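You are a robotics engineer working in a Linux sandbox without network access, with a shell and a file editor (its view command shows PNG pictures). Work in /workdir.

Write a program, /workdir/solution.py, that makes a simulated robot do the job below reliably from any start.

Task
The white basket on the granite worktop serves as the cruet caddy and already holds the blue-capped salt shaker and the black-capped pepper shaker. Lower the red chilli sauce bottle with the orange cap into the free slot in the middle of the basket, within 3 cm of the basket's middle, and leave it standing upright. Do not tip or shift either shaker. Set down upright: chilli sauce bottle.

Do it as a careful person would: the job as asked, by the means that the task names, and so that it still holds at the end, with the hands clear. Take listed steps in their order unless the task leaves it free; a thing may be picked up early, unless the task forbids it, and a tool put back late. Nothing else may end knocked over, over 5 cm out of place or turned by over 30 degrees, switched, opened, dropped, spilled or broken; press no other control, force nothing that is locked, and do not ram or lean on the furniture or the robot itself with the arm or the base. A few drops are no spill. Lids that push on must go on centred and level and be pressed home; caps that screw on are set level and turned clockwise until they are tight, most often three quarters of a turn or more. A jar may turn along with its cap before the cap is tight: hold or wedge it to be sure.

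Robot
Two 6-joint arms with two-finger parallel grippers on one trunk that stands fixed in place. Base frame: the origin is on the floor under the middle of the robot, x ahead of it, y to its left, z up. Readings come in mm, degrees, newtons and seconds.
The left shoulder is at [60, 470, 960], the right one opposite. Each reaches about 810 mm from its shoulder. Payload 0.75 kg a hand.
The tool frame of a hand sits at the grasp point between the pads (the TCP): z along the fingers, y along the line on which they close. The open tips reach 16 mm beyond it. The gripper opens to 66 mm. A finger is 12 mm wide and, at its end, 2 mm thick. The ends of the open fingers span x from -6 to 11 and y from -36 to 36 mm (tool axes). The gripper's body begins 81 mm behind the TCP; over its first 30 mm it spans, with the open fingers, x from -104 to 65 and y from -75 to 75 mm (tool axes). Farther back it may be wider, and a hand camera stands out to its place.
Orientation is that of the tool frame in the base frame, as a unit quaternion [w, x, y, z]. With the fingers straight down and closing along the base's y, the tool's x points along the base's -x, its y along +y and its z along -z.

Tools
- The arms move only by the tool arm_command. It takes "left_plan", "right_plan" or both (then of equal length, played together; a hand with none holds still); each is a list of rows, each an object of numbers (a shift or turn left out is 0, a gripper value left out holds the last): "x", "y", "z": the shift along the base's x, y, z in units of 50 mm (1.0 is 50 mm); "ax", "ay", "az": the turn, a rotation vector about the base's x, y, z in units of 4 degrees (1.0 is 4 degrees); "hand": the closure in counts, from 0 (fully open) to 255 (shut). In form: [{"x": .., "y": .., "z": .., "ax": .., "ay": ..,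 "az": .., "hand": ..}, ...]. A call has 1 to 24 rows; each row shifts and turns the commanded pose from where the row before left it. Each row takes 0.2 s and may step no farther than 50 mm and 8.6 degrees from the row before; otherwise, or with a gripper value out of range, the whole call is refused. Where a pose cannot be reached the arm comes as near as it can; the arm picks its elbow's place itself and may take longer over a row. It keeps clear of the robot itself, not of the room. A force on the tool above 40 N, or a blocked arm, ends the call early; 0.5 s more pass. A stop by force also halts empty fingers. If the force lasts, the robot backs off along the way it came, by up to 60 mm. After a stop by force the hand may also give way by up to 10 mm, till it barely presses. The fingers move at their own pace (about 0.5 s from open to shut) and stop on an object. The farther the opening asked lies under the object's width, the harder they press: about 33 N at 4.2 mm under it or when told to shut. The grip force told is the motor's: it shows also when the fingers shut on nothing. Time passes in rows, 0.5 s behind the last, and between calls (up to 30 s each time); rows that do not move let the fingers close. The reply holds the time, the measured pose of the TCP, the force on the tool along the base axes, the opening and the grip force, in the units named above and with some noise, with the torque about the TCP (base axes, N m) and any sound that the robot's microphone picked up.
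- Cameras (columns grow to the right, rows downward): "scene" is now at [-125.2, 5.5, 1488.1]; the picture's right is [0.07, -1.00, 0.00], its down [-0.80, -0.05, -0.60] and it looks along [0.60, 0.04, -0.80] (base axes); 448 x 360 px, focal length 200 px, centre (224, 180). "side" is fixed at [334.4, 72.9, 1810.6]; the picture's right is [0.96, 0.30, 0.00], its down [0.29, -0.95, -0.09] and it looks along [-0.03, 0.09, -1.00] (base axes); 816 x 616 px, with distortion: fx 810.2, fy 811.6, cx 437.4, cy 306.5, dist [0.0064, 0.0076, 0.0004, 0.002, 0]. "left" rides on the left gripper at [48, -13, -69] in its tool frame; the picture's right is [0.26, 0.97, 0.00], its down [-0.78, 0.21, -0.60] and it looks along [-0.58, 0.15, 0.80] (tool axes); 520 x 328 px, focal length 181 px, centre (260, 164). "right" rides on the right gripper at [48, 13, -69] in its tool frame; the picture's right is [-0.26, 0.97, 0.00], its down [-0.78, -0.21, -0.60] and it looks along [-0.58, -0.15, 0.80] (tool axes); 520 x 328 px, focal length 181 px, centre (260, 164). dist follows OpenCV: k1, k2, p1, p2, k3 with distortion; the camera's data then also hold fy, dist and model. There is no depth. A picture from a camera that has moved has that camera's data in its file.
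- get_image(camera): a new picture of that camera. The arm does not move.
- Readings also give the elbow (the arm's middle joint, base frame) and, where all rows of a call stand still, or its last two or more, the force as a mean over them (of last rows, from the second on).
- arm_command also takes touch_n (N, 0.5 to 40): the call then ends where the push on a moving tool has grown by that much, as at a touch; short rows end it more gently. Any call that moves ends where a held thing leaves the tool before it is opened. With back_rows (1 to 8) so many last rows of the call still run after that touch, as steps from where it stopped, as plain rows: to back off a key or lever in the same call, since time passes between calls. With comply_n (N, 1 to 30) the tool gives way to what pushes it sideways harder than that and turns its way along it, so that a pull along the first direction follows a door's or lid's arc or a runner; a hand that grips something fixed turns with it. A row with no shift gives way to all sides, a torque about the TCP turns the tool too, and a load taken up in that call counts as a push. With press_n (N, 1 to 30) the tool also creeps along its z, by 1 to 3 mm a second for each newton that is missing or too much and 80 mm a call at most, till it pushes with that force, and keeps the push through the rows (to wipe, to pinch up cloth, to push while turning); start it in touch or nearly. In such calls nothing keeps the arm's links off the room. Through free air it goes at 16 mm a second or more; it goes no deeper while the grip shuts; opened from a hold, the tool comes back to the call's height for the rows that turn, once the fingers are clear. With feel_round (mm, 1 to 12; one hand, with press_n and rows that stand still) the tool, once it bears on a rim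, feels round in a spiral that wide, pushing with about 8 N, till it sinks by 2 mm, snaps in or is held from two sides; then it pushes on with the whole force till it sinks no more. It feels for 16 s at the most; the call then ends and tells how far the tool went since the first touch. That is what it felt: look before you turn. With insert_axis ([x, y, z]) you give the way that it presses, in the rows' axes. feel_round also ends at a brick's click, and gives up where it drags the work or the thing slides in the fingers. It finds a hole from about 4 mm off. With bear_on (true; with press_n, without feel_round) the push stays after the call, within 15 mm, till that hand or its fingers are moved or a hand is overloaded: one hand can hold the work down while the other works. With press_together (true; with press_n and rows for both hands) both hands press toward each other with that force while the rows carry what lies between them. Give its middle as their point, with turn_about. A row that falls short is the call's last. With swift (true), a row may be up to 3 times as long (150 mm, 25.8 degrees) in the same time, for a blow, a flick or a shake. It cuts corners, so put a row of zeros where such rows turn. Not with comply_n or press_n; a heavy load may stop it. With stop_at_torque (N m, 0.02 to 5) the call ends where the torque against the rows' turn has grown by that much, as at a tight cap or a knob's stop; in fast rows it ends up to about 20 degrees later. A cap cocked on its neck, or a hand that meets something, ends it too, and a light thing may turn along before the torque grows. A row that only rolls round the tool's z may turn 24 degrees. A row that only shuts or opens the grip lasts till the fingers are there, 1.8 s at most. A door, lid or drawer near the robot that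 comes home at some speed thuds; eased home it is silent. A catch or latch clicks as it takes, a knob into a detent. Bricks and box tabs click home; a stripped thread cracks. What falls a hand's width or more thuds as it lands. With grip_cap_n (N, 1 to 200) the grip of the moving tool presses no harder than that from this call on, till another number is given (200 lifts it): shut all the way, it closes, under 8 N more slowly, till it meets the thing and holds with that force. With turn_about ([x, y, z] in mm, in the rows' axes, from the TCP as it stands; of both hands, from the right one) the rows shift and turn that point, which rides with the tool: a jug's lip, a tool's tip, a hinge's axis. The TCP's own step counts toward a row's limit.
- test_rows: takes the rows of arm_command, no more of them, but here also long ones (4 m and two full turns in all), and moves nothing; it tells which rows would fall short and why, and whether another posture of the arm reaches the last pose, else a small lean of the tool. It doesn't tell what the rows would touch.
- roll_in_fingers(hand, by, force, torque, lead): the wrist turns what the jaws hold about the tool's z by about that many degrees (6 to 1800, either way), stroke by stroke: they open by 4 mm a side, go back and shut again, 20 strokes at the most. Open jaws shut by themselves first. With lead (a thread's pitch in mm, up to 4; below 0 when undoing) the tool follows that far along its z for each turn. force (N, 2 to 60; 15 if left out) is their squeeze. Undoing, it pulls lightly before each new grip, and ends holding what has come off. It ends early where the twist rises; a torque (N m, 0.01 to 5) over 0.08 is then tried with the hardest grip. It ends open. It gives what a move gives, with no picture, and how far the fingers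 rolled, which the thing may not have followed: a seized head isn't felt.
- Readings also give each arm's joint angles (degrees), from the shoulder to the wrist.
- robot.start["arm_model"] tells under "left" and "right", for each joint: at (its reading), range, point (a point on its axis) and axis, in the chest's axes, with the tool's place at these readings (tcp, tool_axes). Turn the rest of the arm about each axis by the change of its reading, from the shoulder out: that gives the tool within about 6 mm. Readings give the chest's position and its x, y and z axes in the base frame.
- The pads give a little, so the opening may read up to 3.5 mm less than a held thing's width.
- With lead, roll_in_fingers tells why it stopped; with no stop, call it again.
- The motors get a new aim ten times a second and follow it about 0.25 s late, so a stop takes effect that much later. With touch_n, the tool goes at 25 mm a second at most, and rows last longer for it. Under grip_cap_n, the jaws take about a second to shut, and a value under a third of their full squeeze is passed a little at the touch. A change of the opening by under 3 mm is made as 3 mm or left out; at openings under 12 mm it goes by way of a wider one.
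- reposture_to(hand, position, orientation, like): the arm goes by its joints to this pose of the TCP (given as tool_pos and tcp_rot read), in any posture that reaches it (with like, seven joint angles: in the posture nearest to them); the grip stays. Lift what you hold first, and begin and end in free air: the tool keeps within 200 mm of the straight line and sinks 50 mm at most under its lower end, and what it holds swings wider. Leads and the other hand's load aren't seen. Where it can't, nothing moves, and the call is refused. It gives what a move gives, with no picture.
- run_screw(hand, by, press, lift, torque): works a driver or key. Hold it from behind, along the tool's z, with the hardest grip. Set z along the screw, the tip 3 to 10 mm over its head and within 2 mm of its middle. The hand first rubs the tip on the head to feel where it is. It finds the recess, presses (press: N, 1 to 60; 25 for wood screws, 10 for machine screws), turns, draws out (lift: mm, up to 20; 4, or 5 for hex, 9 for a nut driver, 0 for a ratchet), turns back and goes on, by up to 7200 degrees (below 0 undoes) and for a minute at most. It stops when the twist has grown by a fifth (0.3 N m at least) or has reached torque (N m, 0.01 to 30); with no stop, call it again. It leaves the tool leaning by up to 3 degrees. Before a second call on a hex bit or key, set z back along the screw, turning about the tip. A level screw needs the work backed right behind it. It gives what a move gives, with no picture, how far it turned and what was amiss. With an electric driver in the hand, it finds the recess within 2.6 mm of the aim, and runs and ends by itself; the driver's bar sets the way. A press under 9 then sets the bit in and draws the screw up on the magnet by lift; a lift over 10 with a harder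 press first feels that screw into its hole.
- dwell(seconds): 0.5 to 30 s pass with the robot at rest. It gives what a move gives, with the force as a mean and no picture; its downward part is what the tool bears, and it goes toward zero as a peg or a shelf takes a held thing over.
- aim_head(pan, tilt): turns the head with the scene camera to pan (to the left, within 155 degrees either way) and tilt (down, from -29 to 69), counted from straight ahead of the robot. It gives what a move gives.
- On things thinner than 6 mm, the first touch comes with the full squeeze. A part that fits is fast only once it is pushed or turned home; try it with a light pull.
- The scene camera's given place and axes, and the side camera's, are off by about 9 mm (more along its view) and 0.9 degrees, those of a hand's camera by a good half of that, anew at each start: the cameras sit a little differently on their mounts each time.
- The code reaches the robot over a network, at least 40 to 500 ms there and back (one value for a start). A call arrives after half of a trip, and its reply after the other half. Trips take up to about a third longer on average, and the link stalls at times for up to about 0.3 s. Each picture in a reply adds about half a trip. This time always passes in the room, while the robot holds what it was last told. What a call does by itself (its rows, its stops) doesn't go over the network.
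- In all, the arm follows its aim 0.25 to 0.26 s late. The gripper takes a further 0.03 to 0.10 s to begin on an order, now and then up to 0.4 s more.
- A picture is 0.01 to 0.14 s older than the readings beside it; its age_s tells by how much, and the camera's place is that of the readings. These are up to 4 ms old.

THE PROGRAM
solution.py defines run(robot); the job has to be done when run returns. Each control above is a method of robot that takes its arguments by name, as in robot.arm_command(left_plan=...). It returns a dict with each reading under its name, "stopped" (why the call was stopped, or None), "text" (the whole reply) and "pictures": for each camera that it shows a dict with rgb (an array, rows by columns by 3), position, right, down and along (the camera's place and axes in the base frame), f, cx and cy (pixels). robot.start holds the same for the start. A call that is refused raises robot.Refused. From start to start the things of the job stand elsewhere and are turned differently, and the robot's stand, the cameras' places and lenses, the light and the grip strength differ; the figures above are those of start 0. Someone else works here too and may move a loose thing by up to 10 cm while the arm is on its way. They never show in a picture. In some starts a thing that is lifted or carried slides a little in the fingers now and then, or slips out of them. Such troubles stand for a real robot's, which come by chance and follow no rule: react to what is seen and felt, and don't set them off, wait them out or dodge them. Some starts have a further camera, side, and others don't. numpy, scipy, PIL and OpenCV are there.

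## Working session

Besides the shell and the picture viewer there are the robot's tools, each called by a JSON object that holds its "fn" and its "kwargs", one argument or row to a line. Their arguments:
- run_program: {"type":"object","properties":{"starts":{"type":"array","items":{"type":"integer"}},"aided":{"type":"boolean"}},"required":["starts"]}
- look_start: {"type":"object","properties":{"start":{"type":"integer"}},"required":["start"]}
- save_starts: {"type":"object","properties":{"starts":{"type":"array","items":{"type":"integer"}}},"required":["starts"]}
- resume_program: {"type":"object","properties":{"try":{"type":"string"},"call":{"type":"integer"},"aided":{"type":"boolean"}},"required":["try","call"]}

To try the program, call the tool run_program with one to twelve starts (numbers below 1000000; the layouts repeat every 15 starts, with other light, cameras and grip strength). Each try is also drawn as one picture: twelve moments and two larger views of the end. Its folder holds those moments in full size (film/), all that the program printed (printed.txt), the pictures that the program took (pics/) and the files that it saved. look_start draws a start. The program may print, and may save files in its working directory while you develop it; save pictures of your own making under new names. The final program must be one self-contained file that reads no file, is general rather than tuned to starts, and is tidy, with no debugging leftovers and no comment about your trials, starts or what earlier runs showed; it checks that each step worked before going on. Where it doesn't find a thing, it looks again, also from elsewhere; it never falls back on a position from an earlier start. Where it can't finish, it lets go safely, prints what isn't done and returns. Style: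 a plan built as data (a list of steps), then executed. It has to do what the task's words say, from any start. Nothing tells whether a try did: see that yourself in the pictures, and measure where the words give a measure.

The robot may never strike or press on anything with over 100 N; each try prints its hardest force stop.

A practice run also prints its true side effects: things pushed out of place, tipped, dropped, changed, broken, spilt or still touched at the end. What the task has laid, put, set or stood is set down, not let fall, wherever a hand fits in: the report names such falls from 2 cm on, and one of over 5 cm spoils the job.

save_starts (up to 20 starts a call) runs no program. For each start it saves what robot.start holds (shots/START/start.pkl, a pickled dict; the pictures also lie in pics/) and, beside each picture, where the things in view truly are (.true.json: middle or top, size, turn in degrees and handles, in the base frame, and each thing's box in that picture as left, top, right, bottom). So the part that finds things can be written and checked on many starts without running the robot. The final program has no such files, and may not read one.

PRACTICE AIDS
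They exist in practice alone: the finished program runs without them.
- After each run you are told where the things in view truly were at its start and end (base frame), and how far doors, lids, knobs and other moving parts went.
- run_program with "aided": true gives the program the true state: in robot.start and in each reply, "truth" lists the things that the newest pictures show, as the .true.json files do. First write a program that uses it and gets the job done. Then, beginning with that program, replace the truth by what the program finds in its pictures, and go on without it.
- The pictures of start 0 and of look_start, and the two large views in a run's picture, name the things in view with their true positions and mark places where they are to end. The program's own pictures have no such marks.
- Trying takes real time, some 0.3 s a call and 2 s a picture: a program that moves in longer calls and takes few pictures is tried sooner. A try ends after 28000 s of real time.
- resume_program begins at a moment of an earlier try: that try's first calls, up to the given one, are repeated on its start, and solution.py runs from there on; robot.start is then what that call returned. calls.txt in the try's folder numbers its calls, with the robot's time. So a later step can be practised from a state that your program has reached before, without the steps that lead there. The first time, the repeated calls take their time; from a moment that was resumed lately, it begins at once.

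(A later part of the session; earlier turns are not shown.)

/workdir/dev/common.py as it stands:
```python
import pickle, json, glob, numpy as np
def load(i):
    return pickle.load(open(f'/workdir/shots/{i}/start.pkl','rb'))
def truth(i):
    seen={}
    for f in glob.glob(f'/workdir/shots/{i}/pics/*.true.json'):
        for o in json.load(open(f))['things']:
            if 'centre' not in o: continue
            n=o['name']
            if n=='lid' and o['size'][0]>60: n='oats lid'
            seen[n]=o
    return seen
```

View /workdir/dev/m_scene.png

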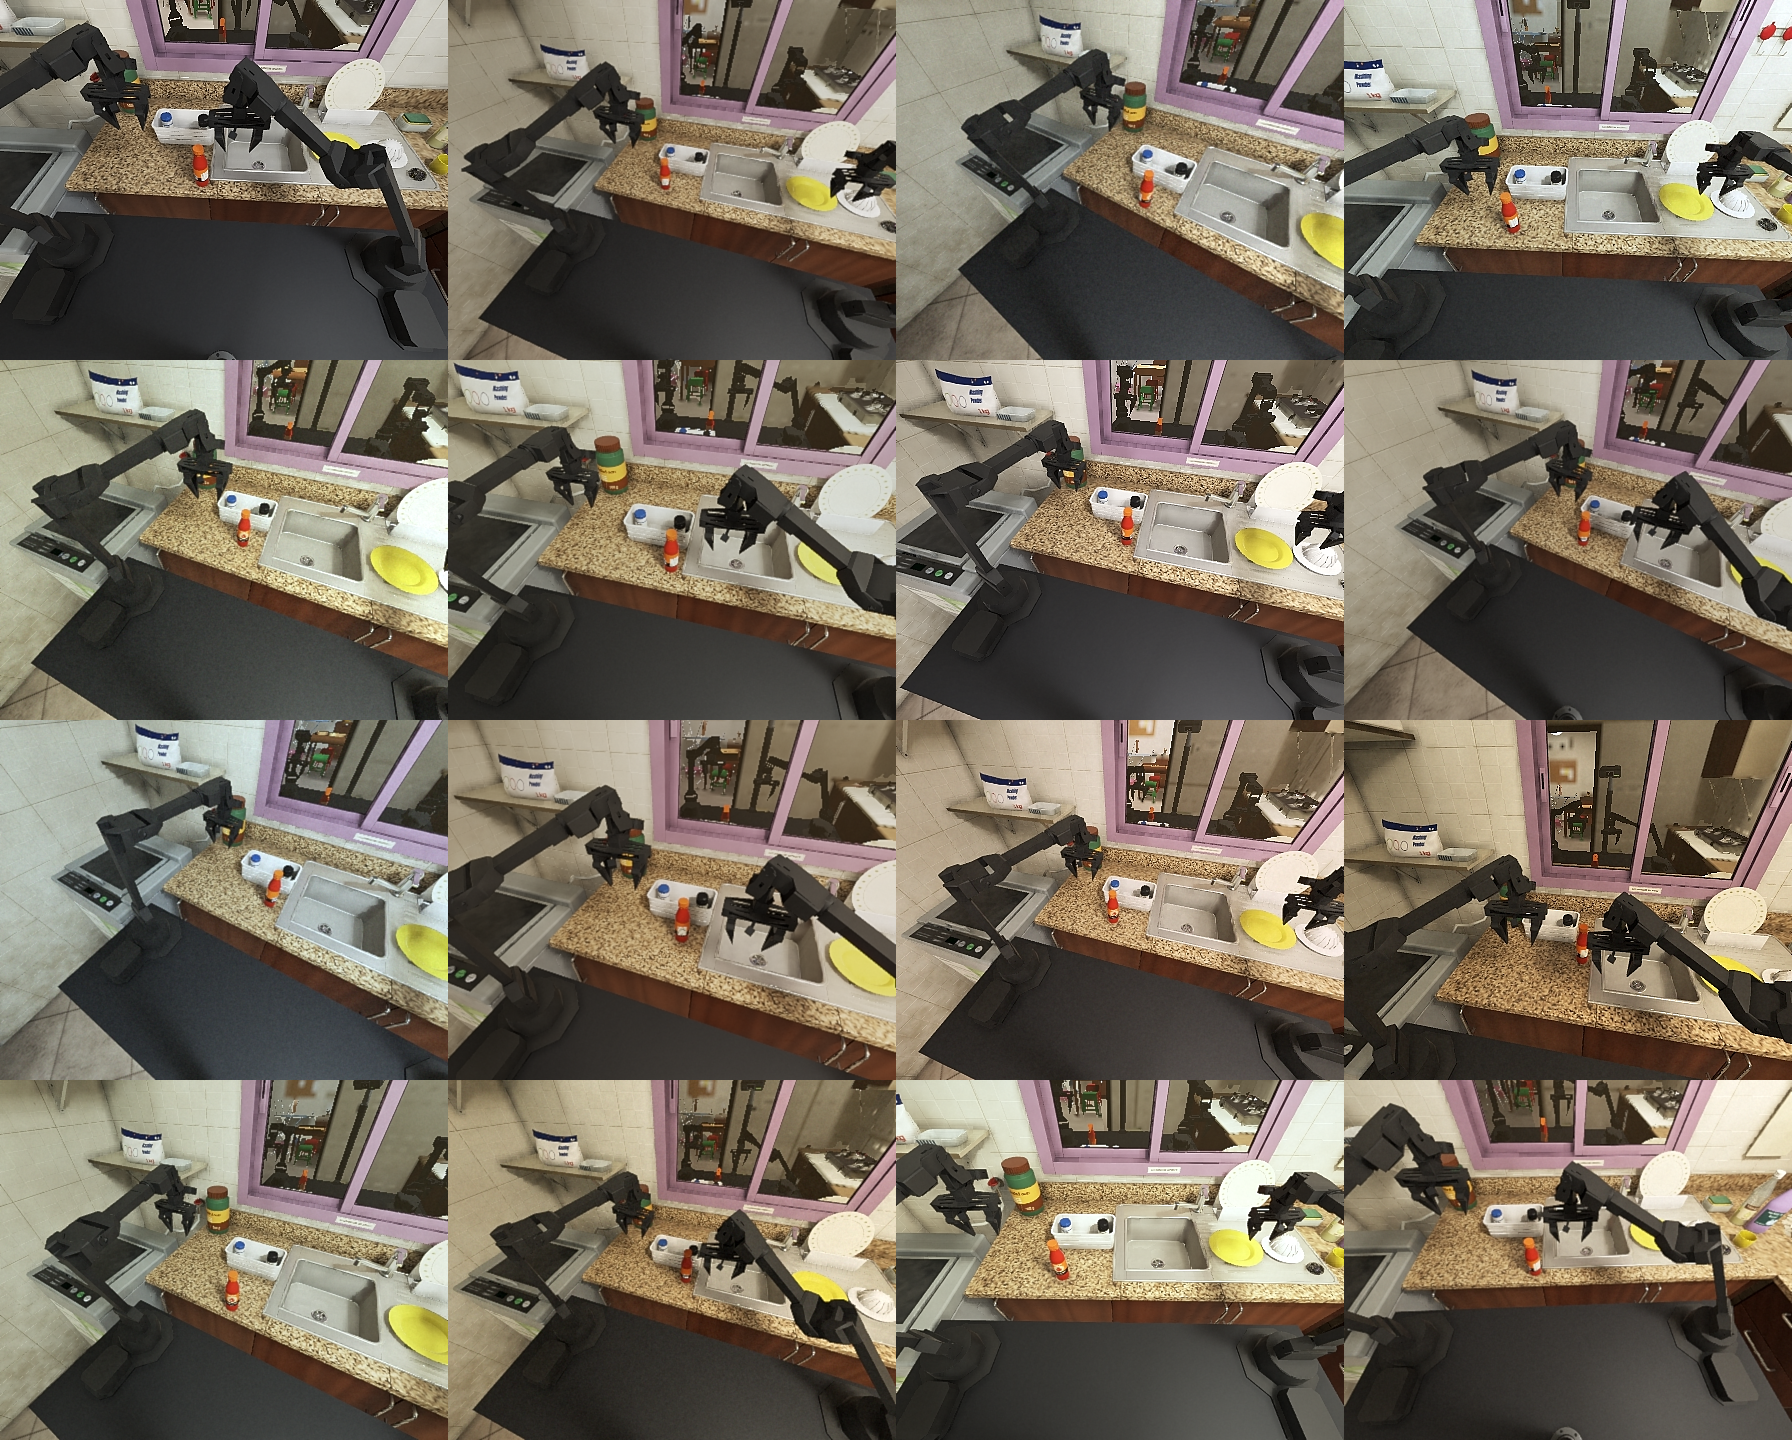

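View /workdir/dev/m_left.png

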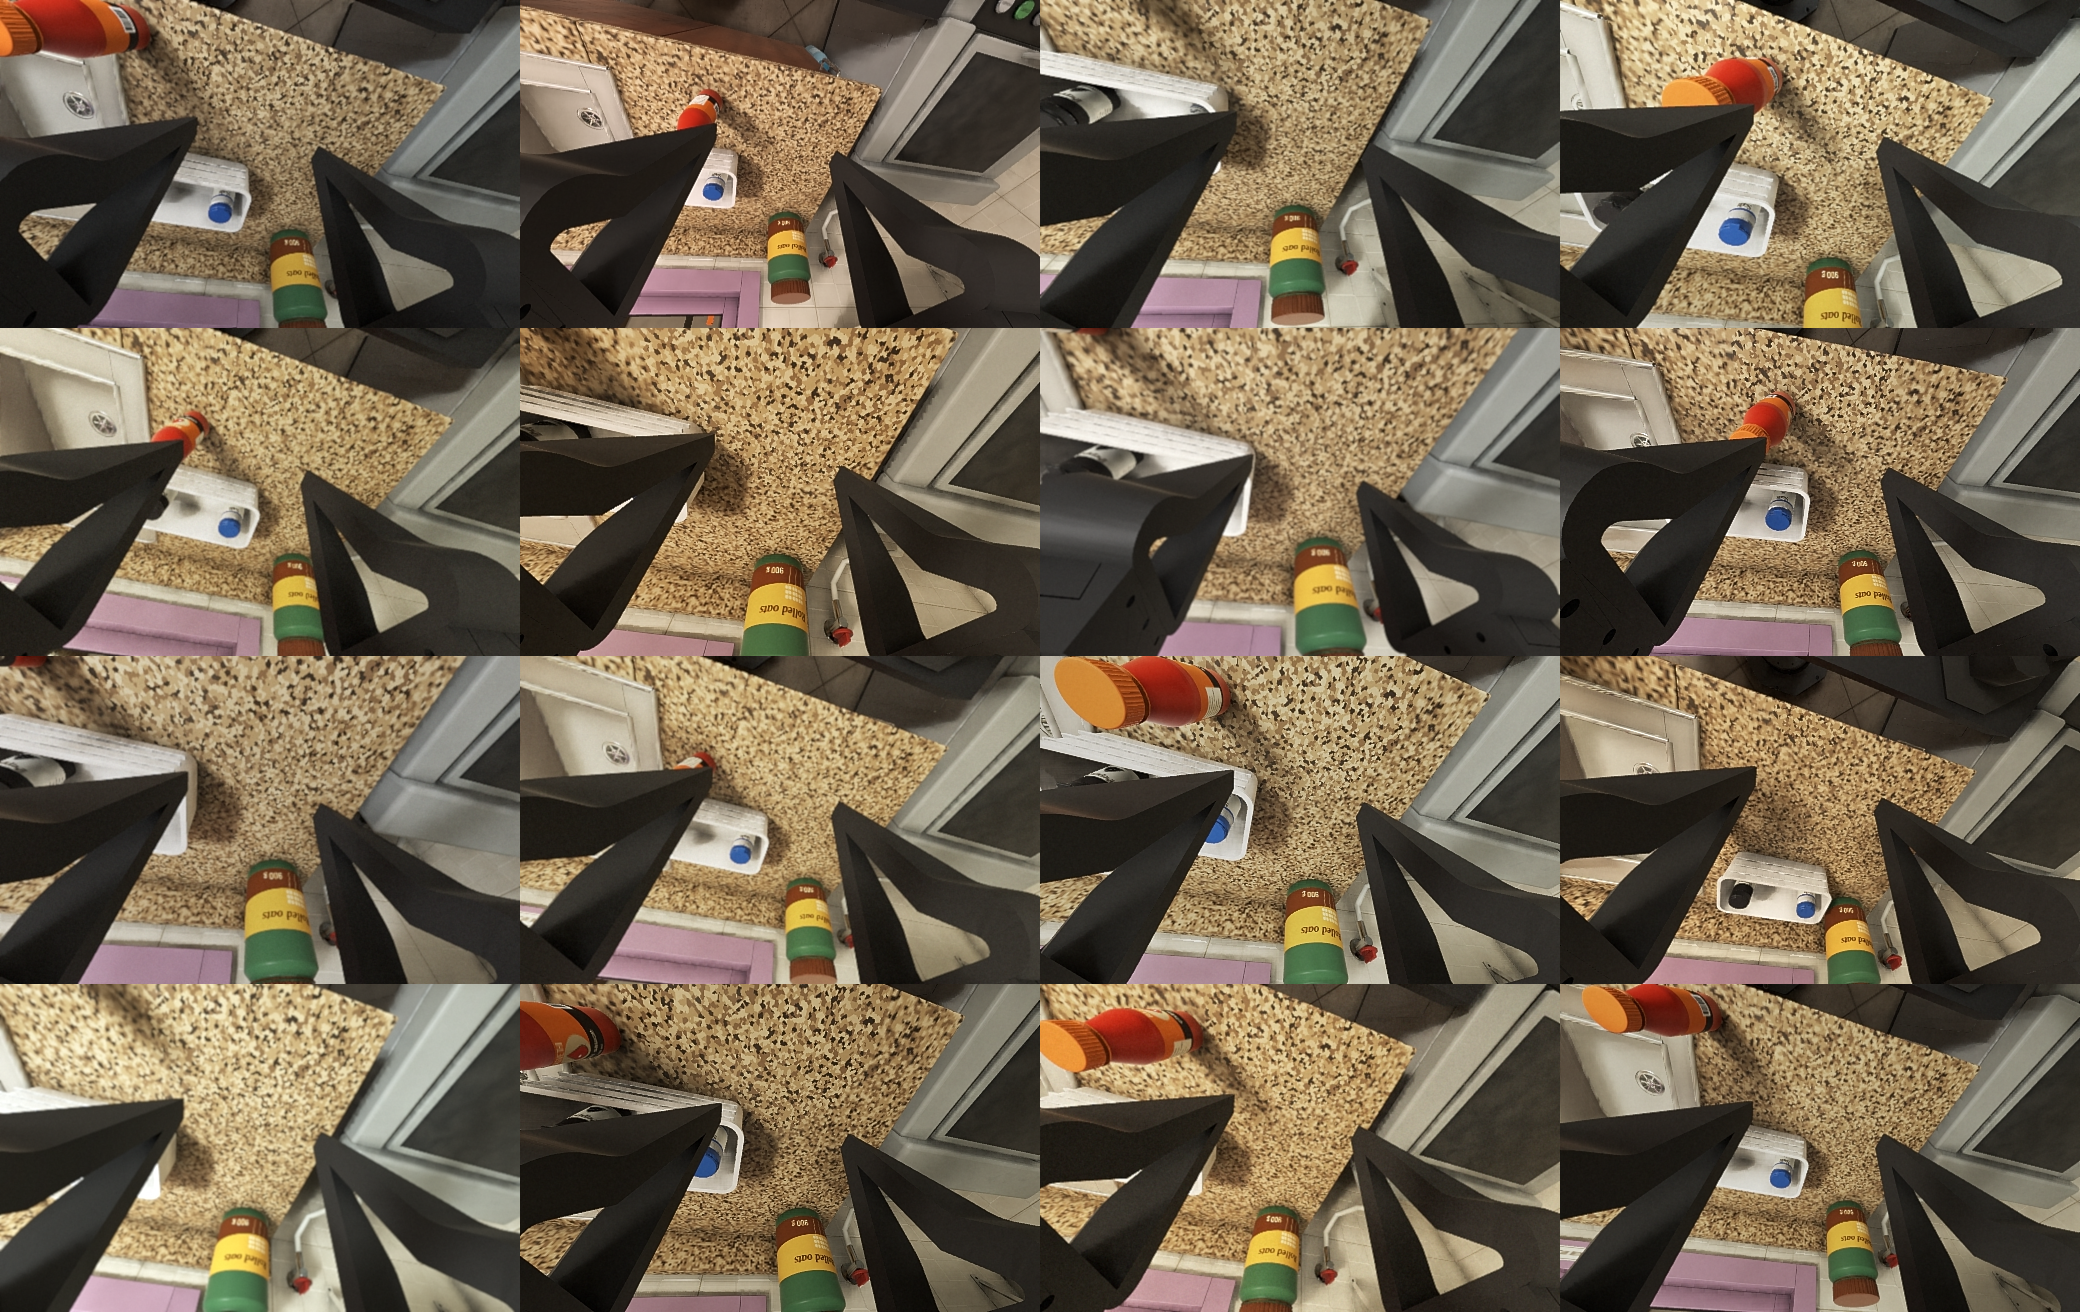

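```bash
cd /workdir; python3 -c "
import sys; sys.path.insert(0,'dev')
from common import *
from PIL import Image
import cv2
ims=[cv2.resize(load(i)['pictures']['side']['rgb'],(612,462),interpolation=cv2.INTER_AREA) for i in range(1,13)]
Image.fromarray(np.vstack([np.hstack(ims[r*3:r*3+3]) for r in range(4)])).save('dev/m_side.png')
def proj(c,p):
    d=np.array(p)-c['position']; z=d@c['along']
    return c['cx']+c['f']*(d@c['right'])/z, c['cy']+c['f']*(d@c['down'])/z
out=[]
for i in range(16):
    c=load(i)['pictures']['scene']; t=truth(i)
    m=(np.array(t['chilli sauce bottle']['centre'])+t['white basket']['centre'])/2
    u,v=map(int,proj(c,m))
    im=c['rgb'][v-45:v+45,u-50:u+50]
    out.append(cv2.resize(im,None,fx=5,fy=5,interpolation=cv2.INTER_CUBIC))
Image.fromarray(np.vstack([np.hstack(out[r*4:r*4+4]) for r in range(4)])).save('dev/m_crop.png')
"
```

```text
(no output)
```

View /workdir/dev/m_side.png

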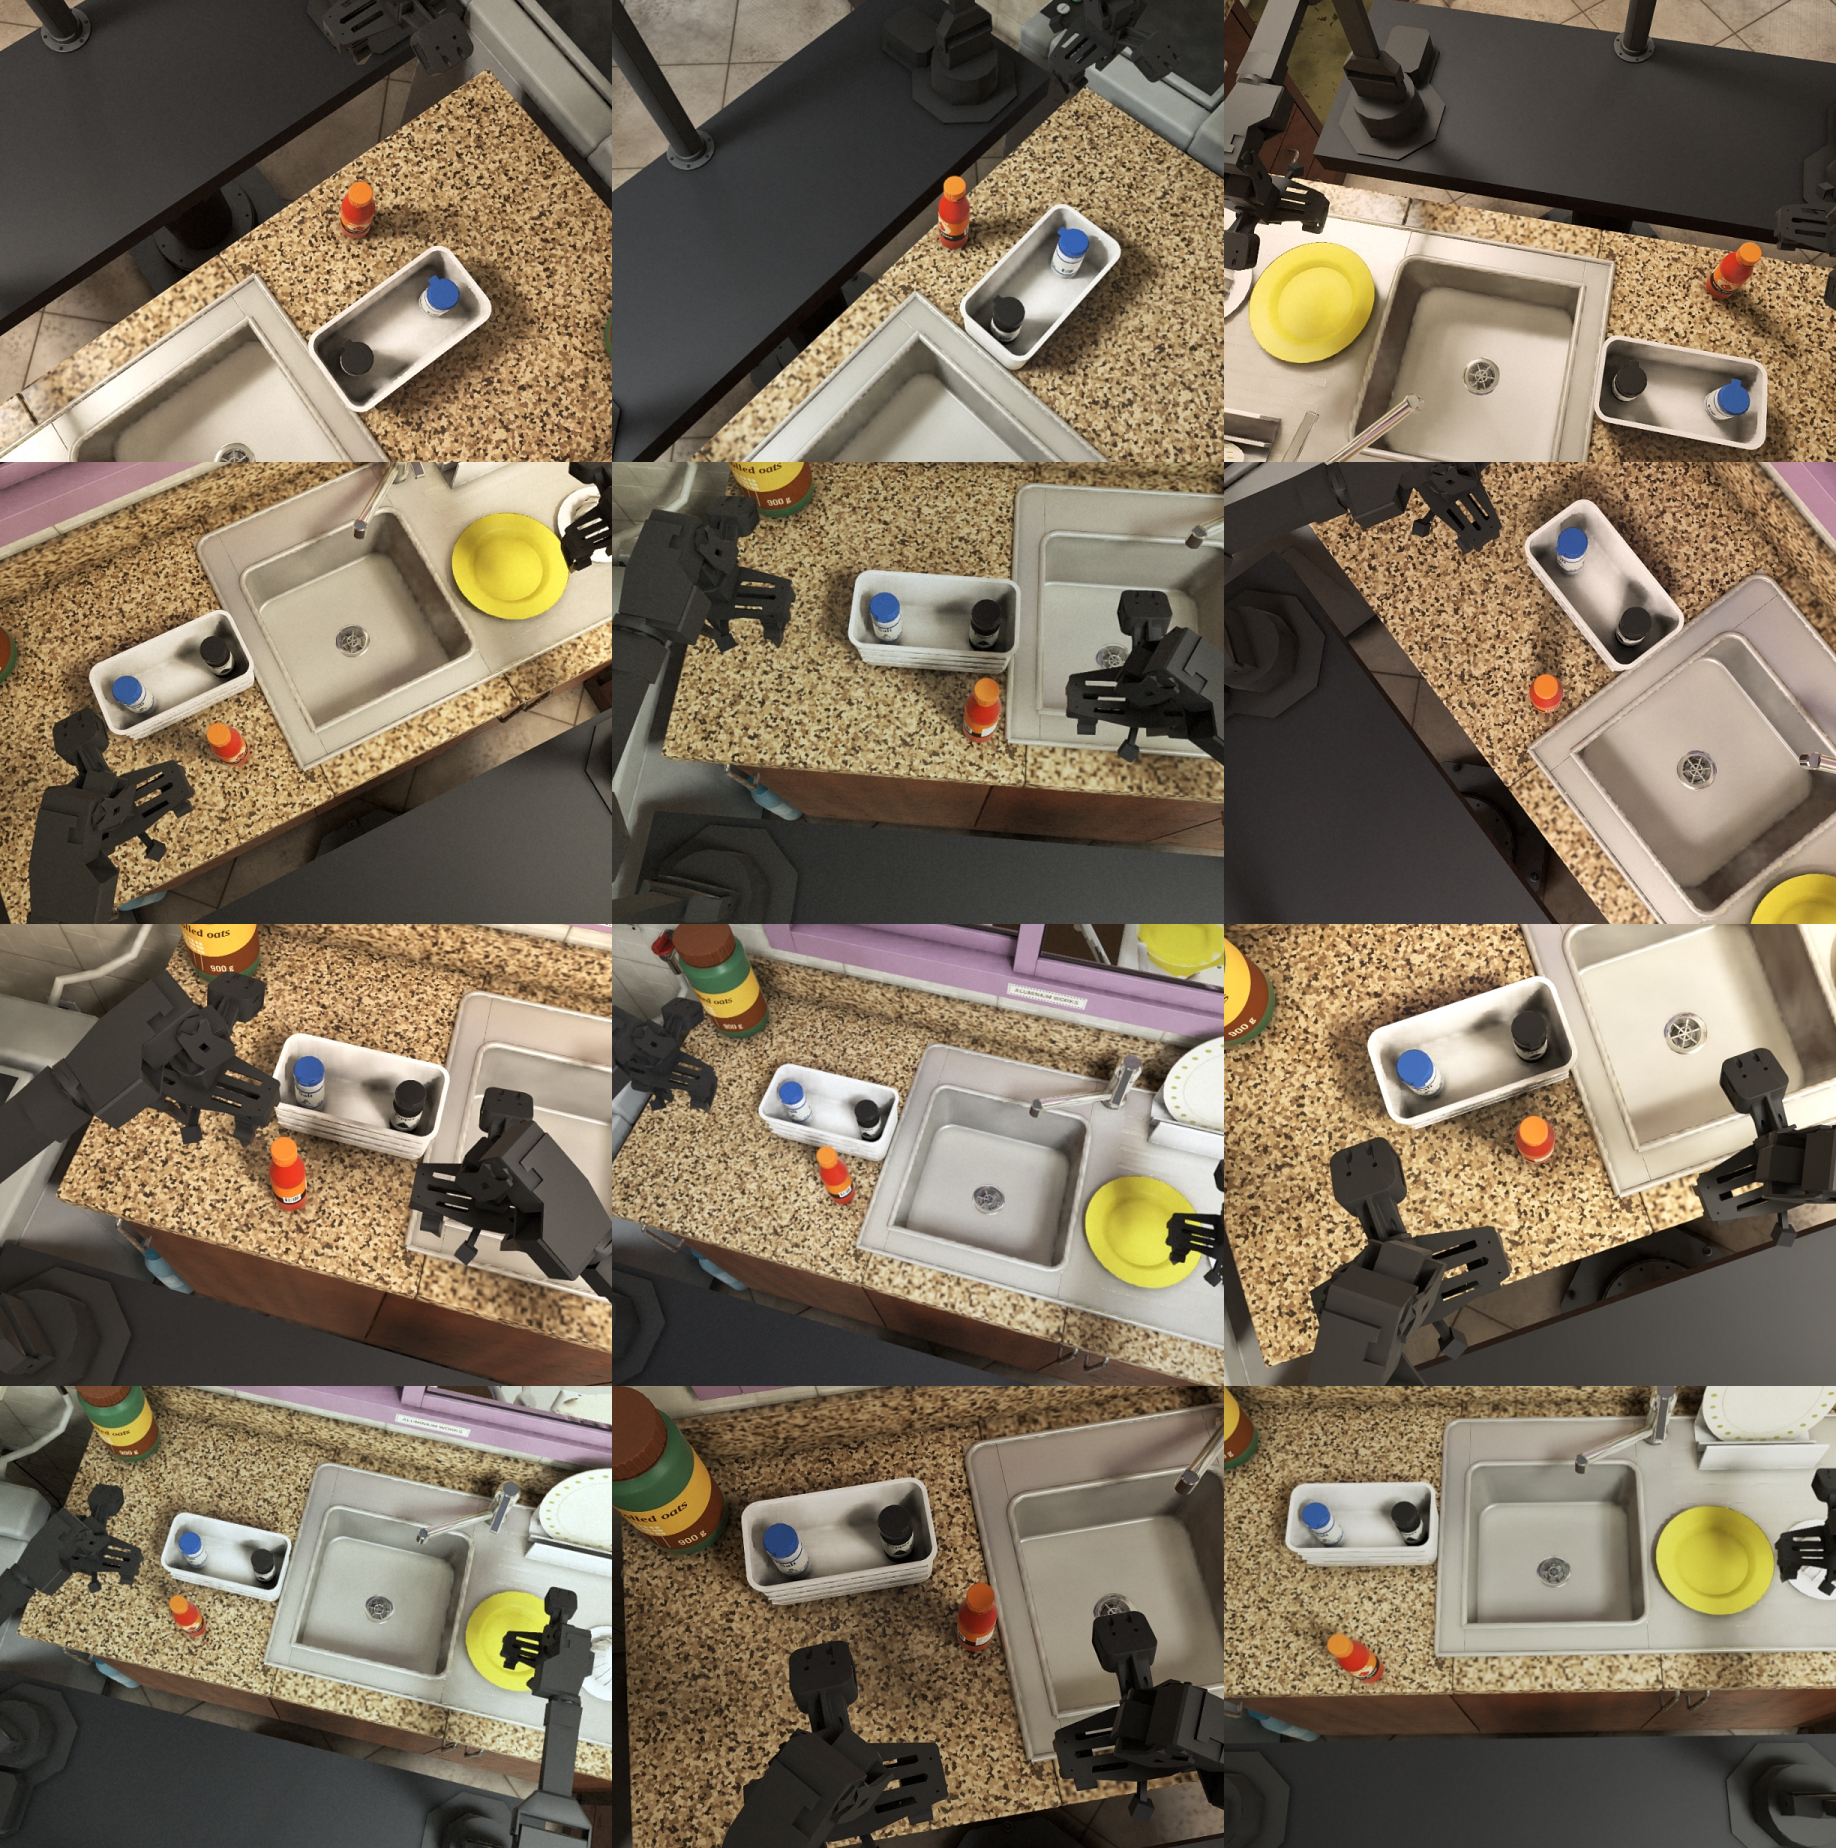

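View /workdir/dev/m_crop.png

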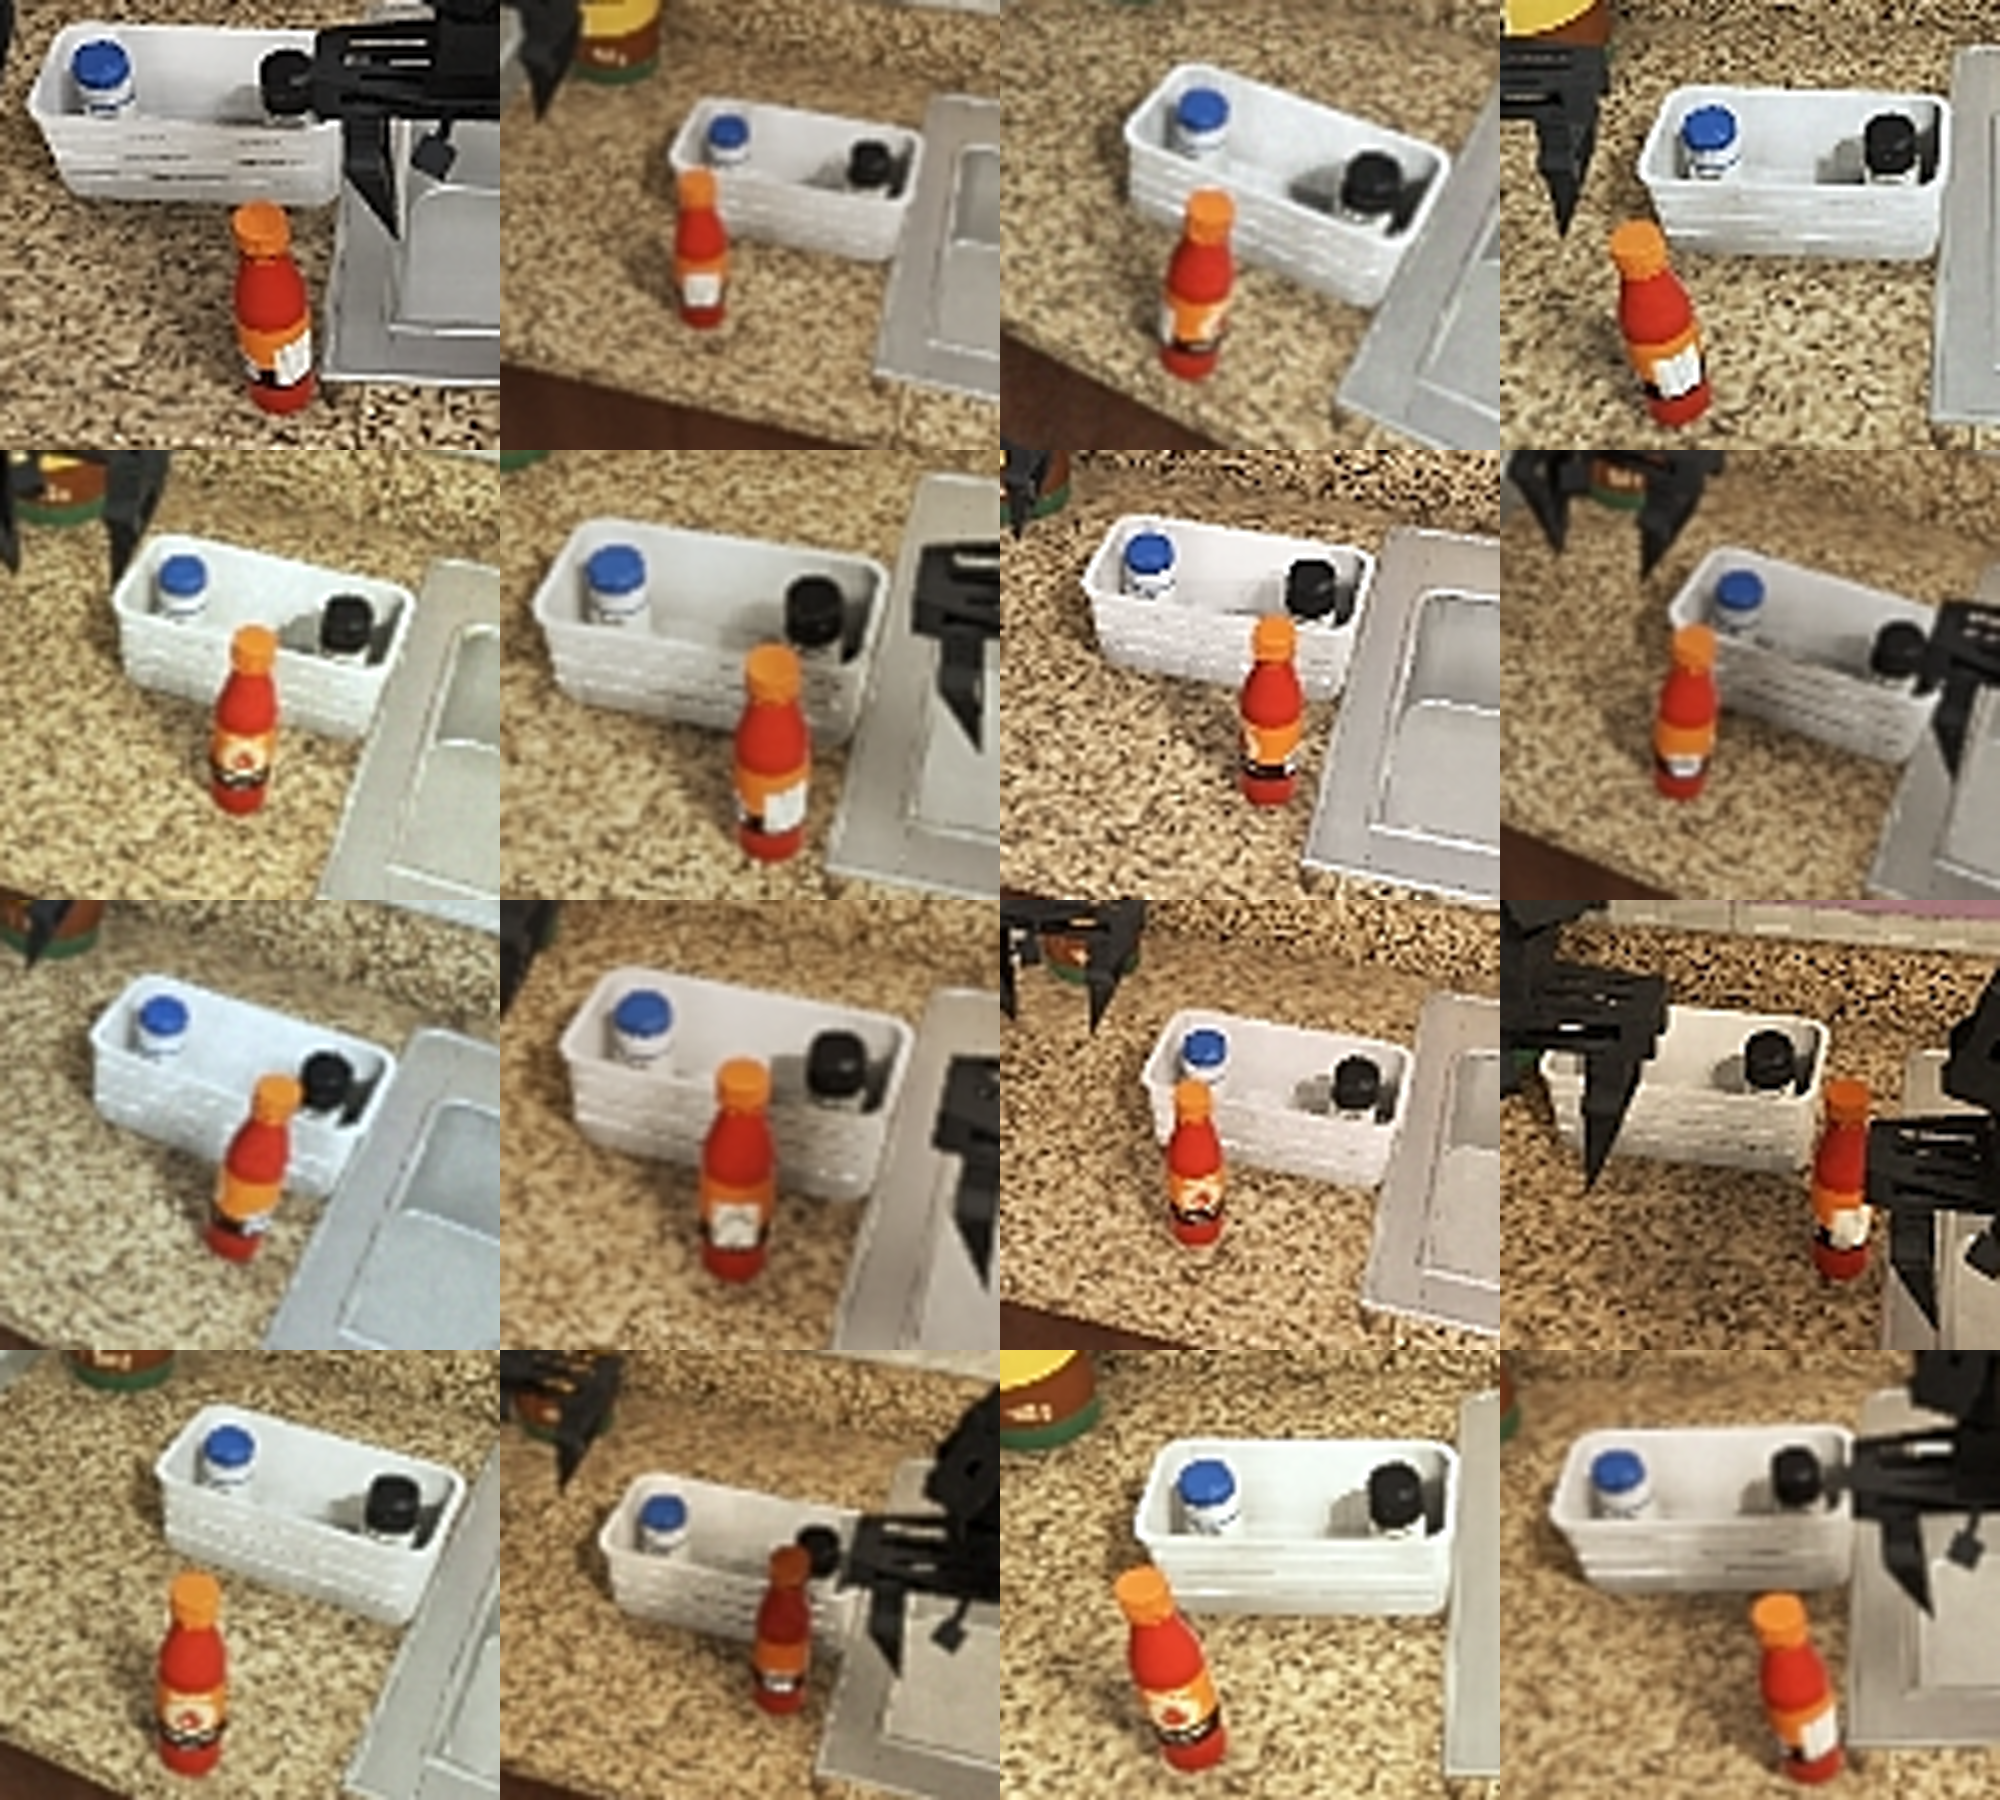

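```bash
cd /workdir; cat > solution.py <<'EOF'
import numpy as np, pickle
from scipy.spatial.transform import Rotation as Rot
SH={'left':np.array([60,470,960.]),'right':np.array([60,-470,960.])}
def quat(q): return Rot.from_quat([q[1],q[2],q[3],q[0]])
def aim(yaw,pitch):
    z=np.array([np.cos(yaw)*np.cos(pitch),np.sin(yaw)*np.cos(pitch),-np.sin(pitch)])
    y=np.array([-np.sin(yaw),np.cos(yaw),0])
    return Rot.from_matrix(np.c_[np.cross(y,z),y,z])
def run(robot):
    log=[]; S={'r':robot.start}
    def note(tag,r):
        S['r']=r; log.append((tag,r))
        print('##',tag,'t',r['clock'],'stop',r['stopped'],list(r['pictures']), 'pos',r['left_tool_pos'],'F',r['left_wrist_force'],'T',r['left_torque'],'open',r['left_opening'],r['left_gripper_force'],r['left_joint angles'])
        for o in r.get('truth',[]) if isinstance(r.get('truth'),list) else r.get('truth',{}).get('things',[]):
            if o['name']=='chilli sauce bottle': print('    ',o)
        return r
    def go(tag,hand,p,R=None,step=25,hold=2,grip=None,**kw):
        r=S['r']; p0=np.array(r[hand+'_tool_pos']); R0=quat(r[hand+'_tcp_rot'])
        d=np.array(p)-p0; w=np.zeros(3) if R is None else np.degrees((R*R0.inv()).as_rotvec())
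        n=int(min(22,max(1,np.ceil(np.linalg.norm(d)/step),np.ceil(np.linalg.norm(w)/6))))
        row=dict(zip(['x','y','z','ax','ay','az'],map(float,np.r_[d/50/n,w/4/n])))
        if grip is not None: row['hand']=grip
        r=robot.arm_command(**{hand+'_plan':[row]*n+[{}]*hold},**kw)
        note(tag,r); print('     err',np.round(np.array(r[hand+'_tool_pos'])-p,1), None if R is None else np.round(np.degrees((quat(r[hand+'_tcp_rot'])*R.inv()).as_rotvec()),1))
        return r
    def pics(tag):
        for c in ['left','scene','side','right']:
            note(tag+'_'+c,robot.get_image(camera=c))
    T=robot.start['truth']; T=T if isinstance(T,list) else T['things']
    b=np.array([o for o in T if o['name']=='chilli sauce bottle'][0]['centre'])
    k=np.array([o for o in T if o['name']=='white basket' and 'centre' in o][0]['centre'])
    note('start',robot.start)
    try:
        p=np.array(S['r']['right_tool_pos'])
        r=go('right away','right',[330,-380,1130])
        print(r['text'])
        pitch=np.radians(45)
        yb=np.arctan2(*(b-SH['left'])[1::-1]); yk=np.arctan2(*(k-SH['left'])[1::-1])
        Rb=aim(yb,pitch); Rk=aim(yk,pitch)
        g=np.array([b[0],b[1],1025.]); ub=np.array([np.cos(yb),np.sin(yb),0])
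        p=np.array(S['r']['left_tool_pos']); go('up','left',[p[0],p[1],max(p[2],1130)])
        go('look','left',g-ub*100+[0,0,80],Rb); pics('look')
        go('look2','left',g-ub*100+[0,0,80],Rb)
        go('near','left',g-ub*50+[0,0,10],Rb); go('near2','left',g-ub*50+[0,0,10],Rb); pics('near')
        go('in','left',g,Rb,step=12); go('in2','left',g,Rb); pics('in')
        r=note('shut',robot.arm_command(left_plan=[{'hand':255}]+[{}]*3)); print(r['text']); pics('shut')
        go('lift','left',g+[0,0,125],Rb,step=15); pics('lift')
        t=np.array([k[0],k[1],1025+125.])
        go('over','left',t,Rk,step=15); go('over2','left',t,Rk); pics('over')
        go('down','left',t-[0,0,90],Rk,step=10); pics('down')
        r=go('touch','left',t-[0,0,135],Rk,step=5,hold=0,touch_n=5); print(r['text']); pics('touch')
        note('open',robot.arm_command(left_plan=[{'hand':0}]+[{}]*3)); pics('open')
        uk=np.array([np.cos(yk),np.sin(yk),0])
        go('back','left',np.array(S['r']['left_tool_pos'])-uk*80+[0,0,60]); pics('back')
    finally:
        pickle.dump(log,open('log.pkl','wb'))
EOF
```

```text
(no output)
```

{"fn": "run_program", "kwargs": {
  "starts": [0],
  "aided": true
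}}

```text
start 0: the program crashed; ended at 9 s after 4 calls; force stops 0; side effects: none; picture: runs/002_start0/film.png
truly, at the start (base frame, mm): chilli sauce bottle middle [303.0, 102.0, 964.0], turned 86.0 degrees; white basket top [546.0, 195.0, 884.0], turned -90.0 degrees; salt shaker middle [546.0, 270.0, 932.0], turned -90.0 degrees; pepper shaker middle [546.0, 120.0, 932.0], turned -90.0 degrees; lid middle [303.0, 102.0, 1043.0], turned 86.0 degrees; salt flip cap middle [544.0, 270.0, 982.0], turned to -0.0 degrees (shut 0.0, open 125.0); pepper flip cap middle [544.0, 120.0, 982.0], turned to -0.0 degrees (shut 0.0, open 125.0); white basket middle [546.0, 195.0, 925.0], turned -90.0 degrees
truly, at the end (base frame, mm): chilli sauce bottle middle [303.0, 102.0, 964.0], turned 86.0 degrees; white basket top [546.0, 195.0, 884.0], turned -90.0 degrees; salt shaker middle [546.0, 270.0, 932.0], turned -90.0 degrees; pepper shaker middle [546.0, 120.0, 932.0], turned -90.0 degrees; lid middle [303.0, 102.0, 1043.0], turned 86.0 degrees; yellow plate middle [480.0, -420.0, 895.0], turned -90.0 degrees; pepper flip cap middle [544.0, 120.0, 982.0], turned to -0.0 degrees (shut 0.0, open 125.0); salt flip cap middle [544.0, 270.0, 982.0], turned to -0.0 degrees (shut 0.0, open 125.0); white basket middle [546.0, 195.0, 925.0], turned -90.0 degrees; lemon reamer middle [480.0, -615.0, 915.0], turned -90.0 degrees; steel scourer middle [375.0, -685.0, 896.0], turned -90.0 degrees; tap spout middle [668.0, -239.0, 968.0], turned to 0.0 degrees (shut -25.0, open 20.0); tap lever middle [740.0, -330.0, 997.0], turned to -0.0 degrees (shut 0.0, open 28.0)
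truly, parts that move: salt flip cap turns from 0 (shut) to 125 (open) degrees: -0 at the start, -0 to -0 on the way, -0 at the end; pepper flip cap turns from 0 (shut) to 125 (open) degrees: -0 at the start, -0 to -0 on the way, -0 at the end; tap spout turns from -25 (shut) to 20 (open) degrees: 0 at the start, 0 to 0 on the way, 0 at the end; tap lever turns from 0 (shut) to 28 (open) degrees: -0 at the start, -0 to -0 on the way, -0 at the end
e': [48.0, 48.0, 168.0], 'yaw': 86.0, 'tilt': 0, 'foot_top_z': [880.0, 1048.0]}
     err [5.2 1.5 4.2] None
clock: 4.0
left_tool_pos: [309.7, 281.9, 1123.2]
left_tcp_rot: [-0.003, 0.001, 1.0, 0.002]
left_wrist_force: [-2.2, 1.8, -3.0]
left_mean force: [-2.48, 2.08, -3.55]
left_torque: [-0.19, -0.27, 0.03]
left_opening: 65.9
left_gripper_force: 0.0
left_joint angles: [37.0, -7.5, 0.0, 86.4, 0.0, 101.6, 36.9]
left_elbow: [76.1, 458.0, 1265.0]
right_tool_pos: [335.2, -378.5, 1134.2]
right_tcp_rot: [-0.008, -0.001, 1.0, 0.002]
right_wrist_force: [12.0, 5.0, 6.4]
right_mean force: [12.87, 4.86, 7.59]
right_torque: [0.0, -0.3, -0.04]
right_opening: 65.9
right_gripper_force: 0.1
right_joint angles: [18.1, -11.1, 0.0, 87.9, 0.5, 104.0, 18.0]
right_elbow: [61.1, -470.0, 1266.0]
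right joints allow a turn about the tool's z of: [150.0, -190.0]
chest position: [-0.1, 0.1, 959.8]
chest axes: [[1.0, 0.0, 0.0], [0.0, 1.0, 0.0], [0.0, 0.0, 1.0]]
head pan, tilt: [3.8, 52.9]
## up t 5.2 stop None [] pos [308.8, 282.7, 1129.5] F [-7.8, 5.8, -9.1] T [-0.18, -0.31, 0.01] open 65.9 0.0 [37.0, -7.5, 0.0, 85.2, 0.0, 102.8, 36.9]
     {'name': 'chilli sauce bottle', 'centre': [303.0, 102.0, 964.0], 'size': [48.0, 48.0, 168.0], 'yaw': 86.0, 'tilt': 0, 'foot_top_z': [880.0, 1048.0]}
     err [-0.9  0.8 -0.5] None
## look t 8.5 stop None [] pos [249.4, 184.2, 1102.0] F [6.2, -8.0, 6.7] T [0.38, 0.26, -0.01] open 65.9 0.1 [56.3, -29.6, 0.0, 120.5, 0.4, 44.9, -0.2]
     {'name': 'chilli sauce bottle', 'centre': [303.0, 102.0, 964.0], 'size': [48.0, 48.0, 168.0], 'yaw': 86.0, 'tilt': 0, 'foot_top_z': [880.0, 1048.0]}
     err [ 1.5 -1.2 -3. ] [0.5 0.6 0.2]
Traceback (most recent call last):
  File "solution.py", line 42, in run
    go('look','left',g-ub*100+[0,0,80],Rb); pics('look')
                                            ~~~~^^^^^^^^
  File "solution.py", line 28, in pics
    note(tag+'_'+c,robot.get_image(camera=c))
    ~~~~^^^^^^^^^^^^^^^^^^^^^^^^^^^^^^^^^^^^^
  File "solution.py", line 13, in note
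    print('##',tag,'t',r['clock'],'stop',r['stopped'],list(r['pictures']), 'pos',r['left_tool_pos'],'F',r['left_wrist_force'],'T',r['left_torque'],'open',r['left_opening'],r['left_gripper_force'],r['left_joint angles'])
                       ~^^^^^^^^^
KeyError: 'clock'
```

```bash
cd /workdir; python3 - <<'EOF'
s=open('solution.py').read()
s=s.replace("""        for c in ['left','scene','side','right']:
            note(tag+'_'+c,robot.get_image(camera=c))""","""        for c in ['left','scene','side']:
            r=robot.get_image(camera=c); log.append((tag+'_'+c,r))
            if tag=='look': print(list(r),r['text'])
            if c=='scene':
                for o in r['truth']:
                    if o['name']=='chilli sauce bottle': print('    ',o['centre'],o['tilt'])""")
s=s.replace("""        for o in r.get('truth',[]) if isinstance(r.get('truth'),list) else r.get('truth',{}).get('things',[]):
            if o['name']=='chilli sauce bottle': print('    ',o)
""","")
s=s.replace("; print(r['text']); pics('shut')","; pics('shut')").replace("        print(r['text'])\n        pitch","        pitch").replace("touch_n=5); print(r['text']);","touch_n=5);")
open('solution.py','w').write(s)
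EOF
```

```text
(no output)
```

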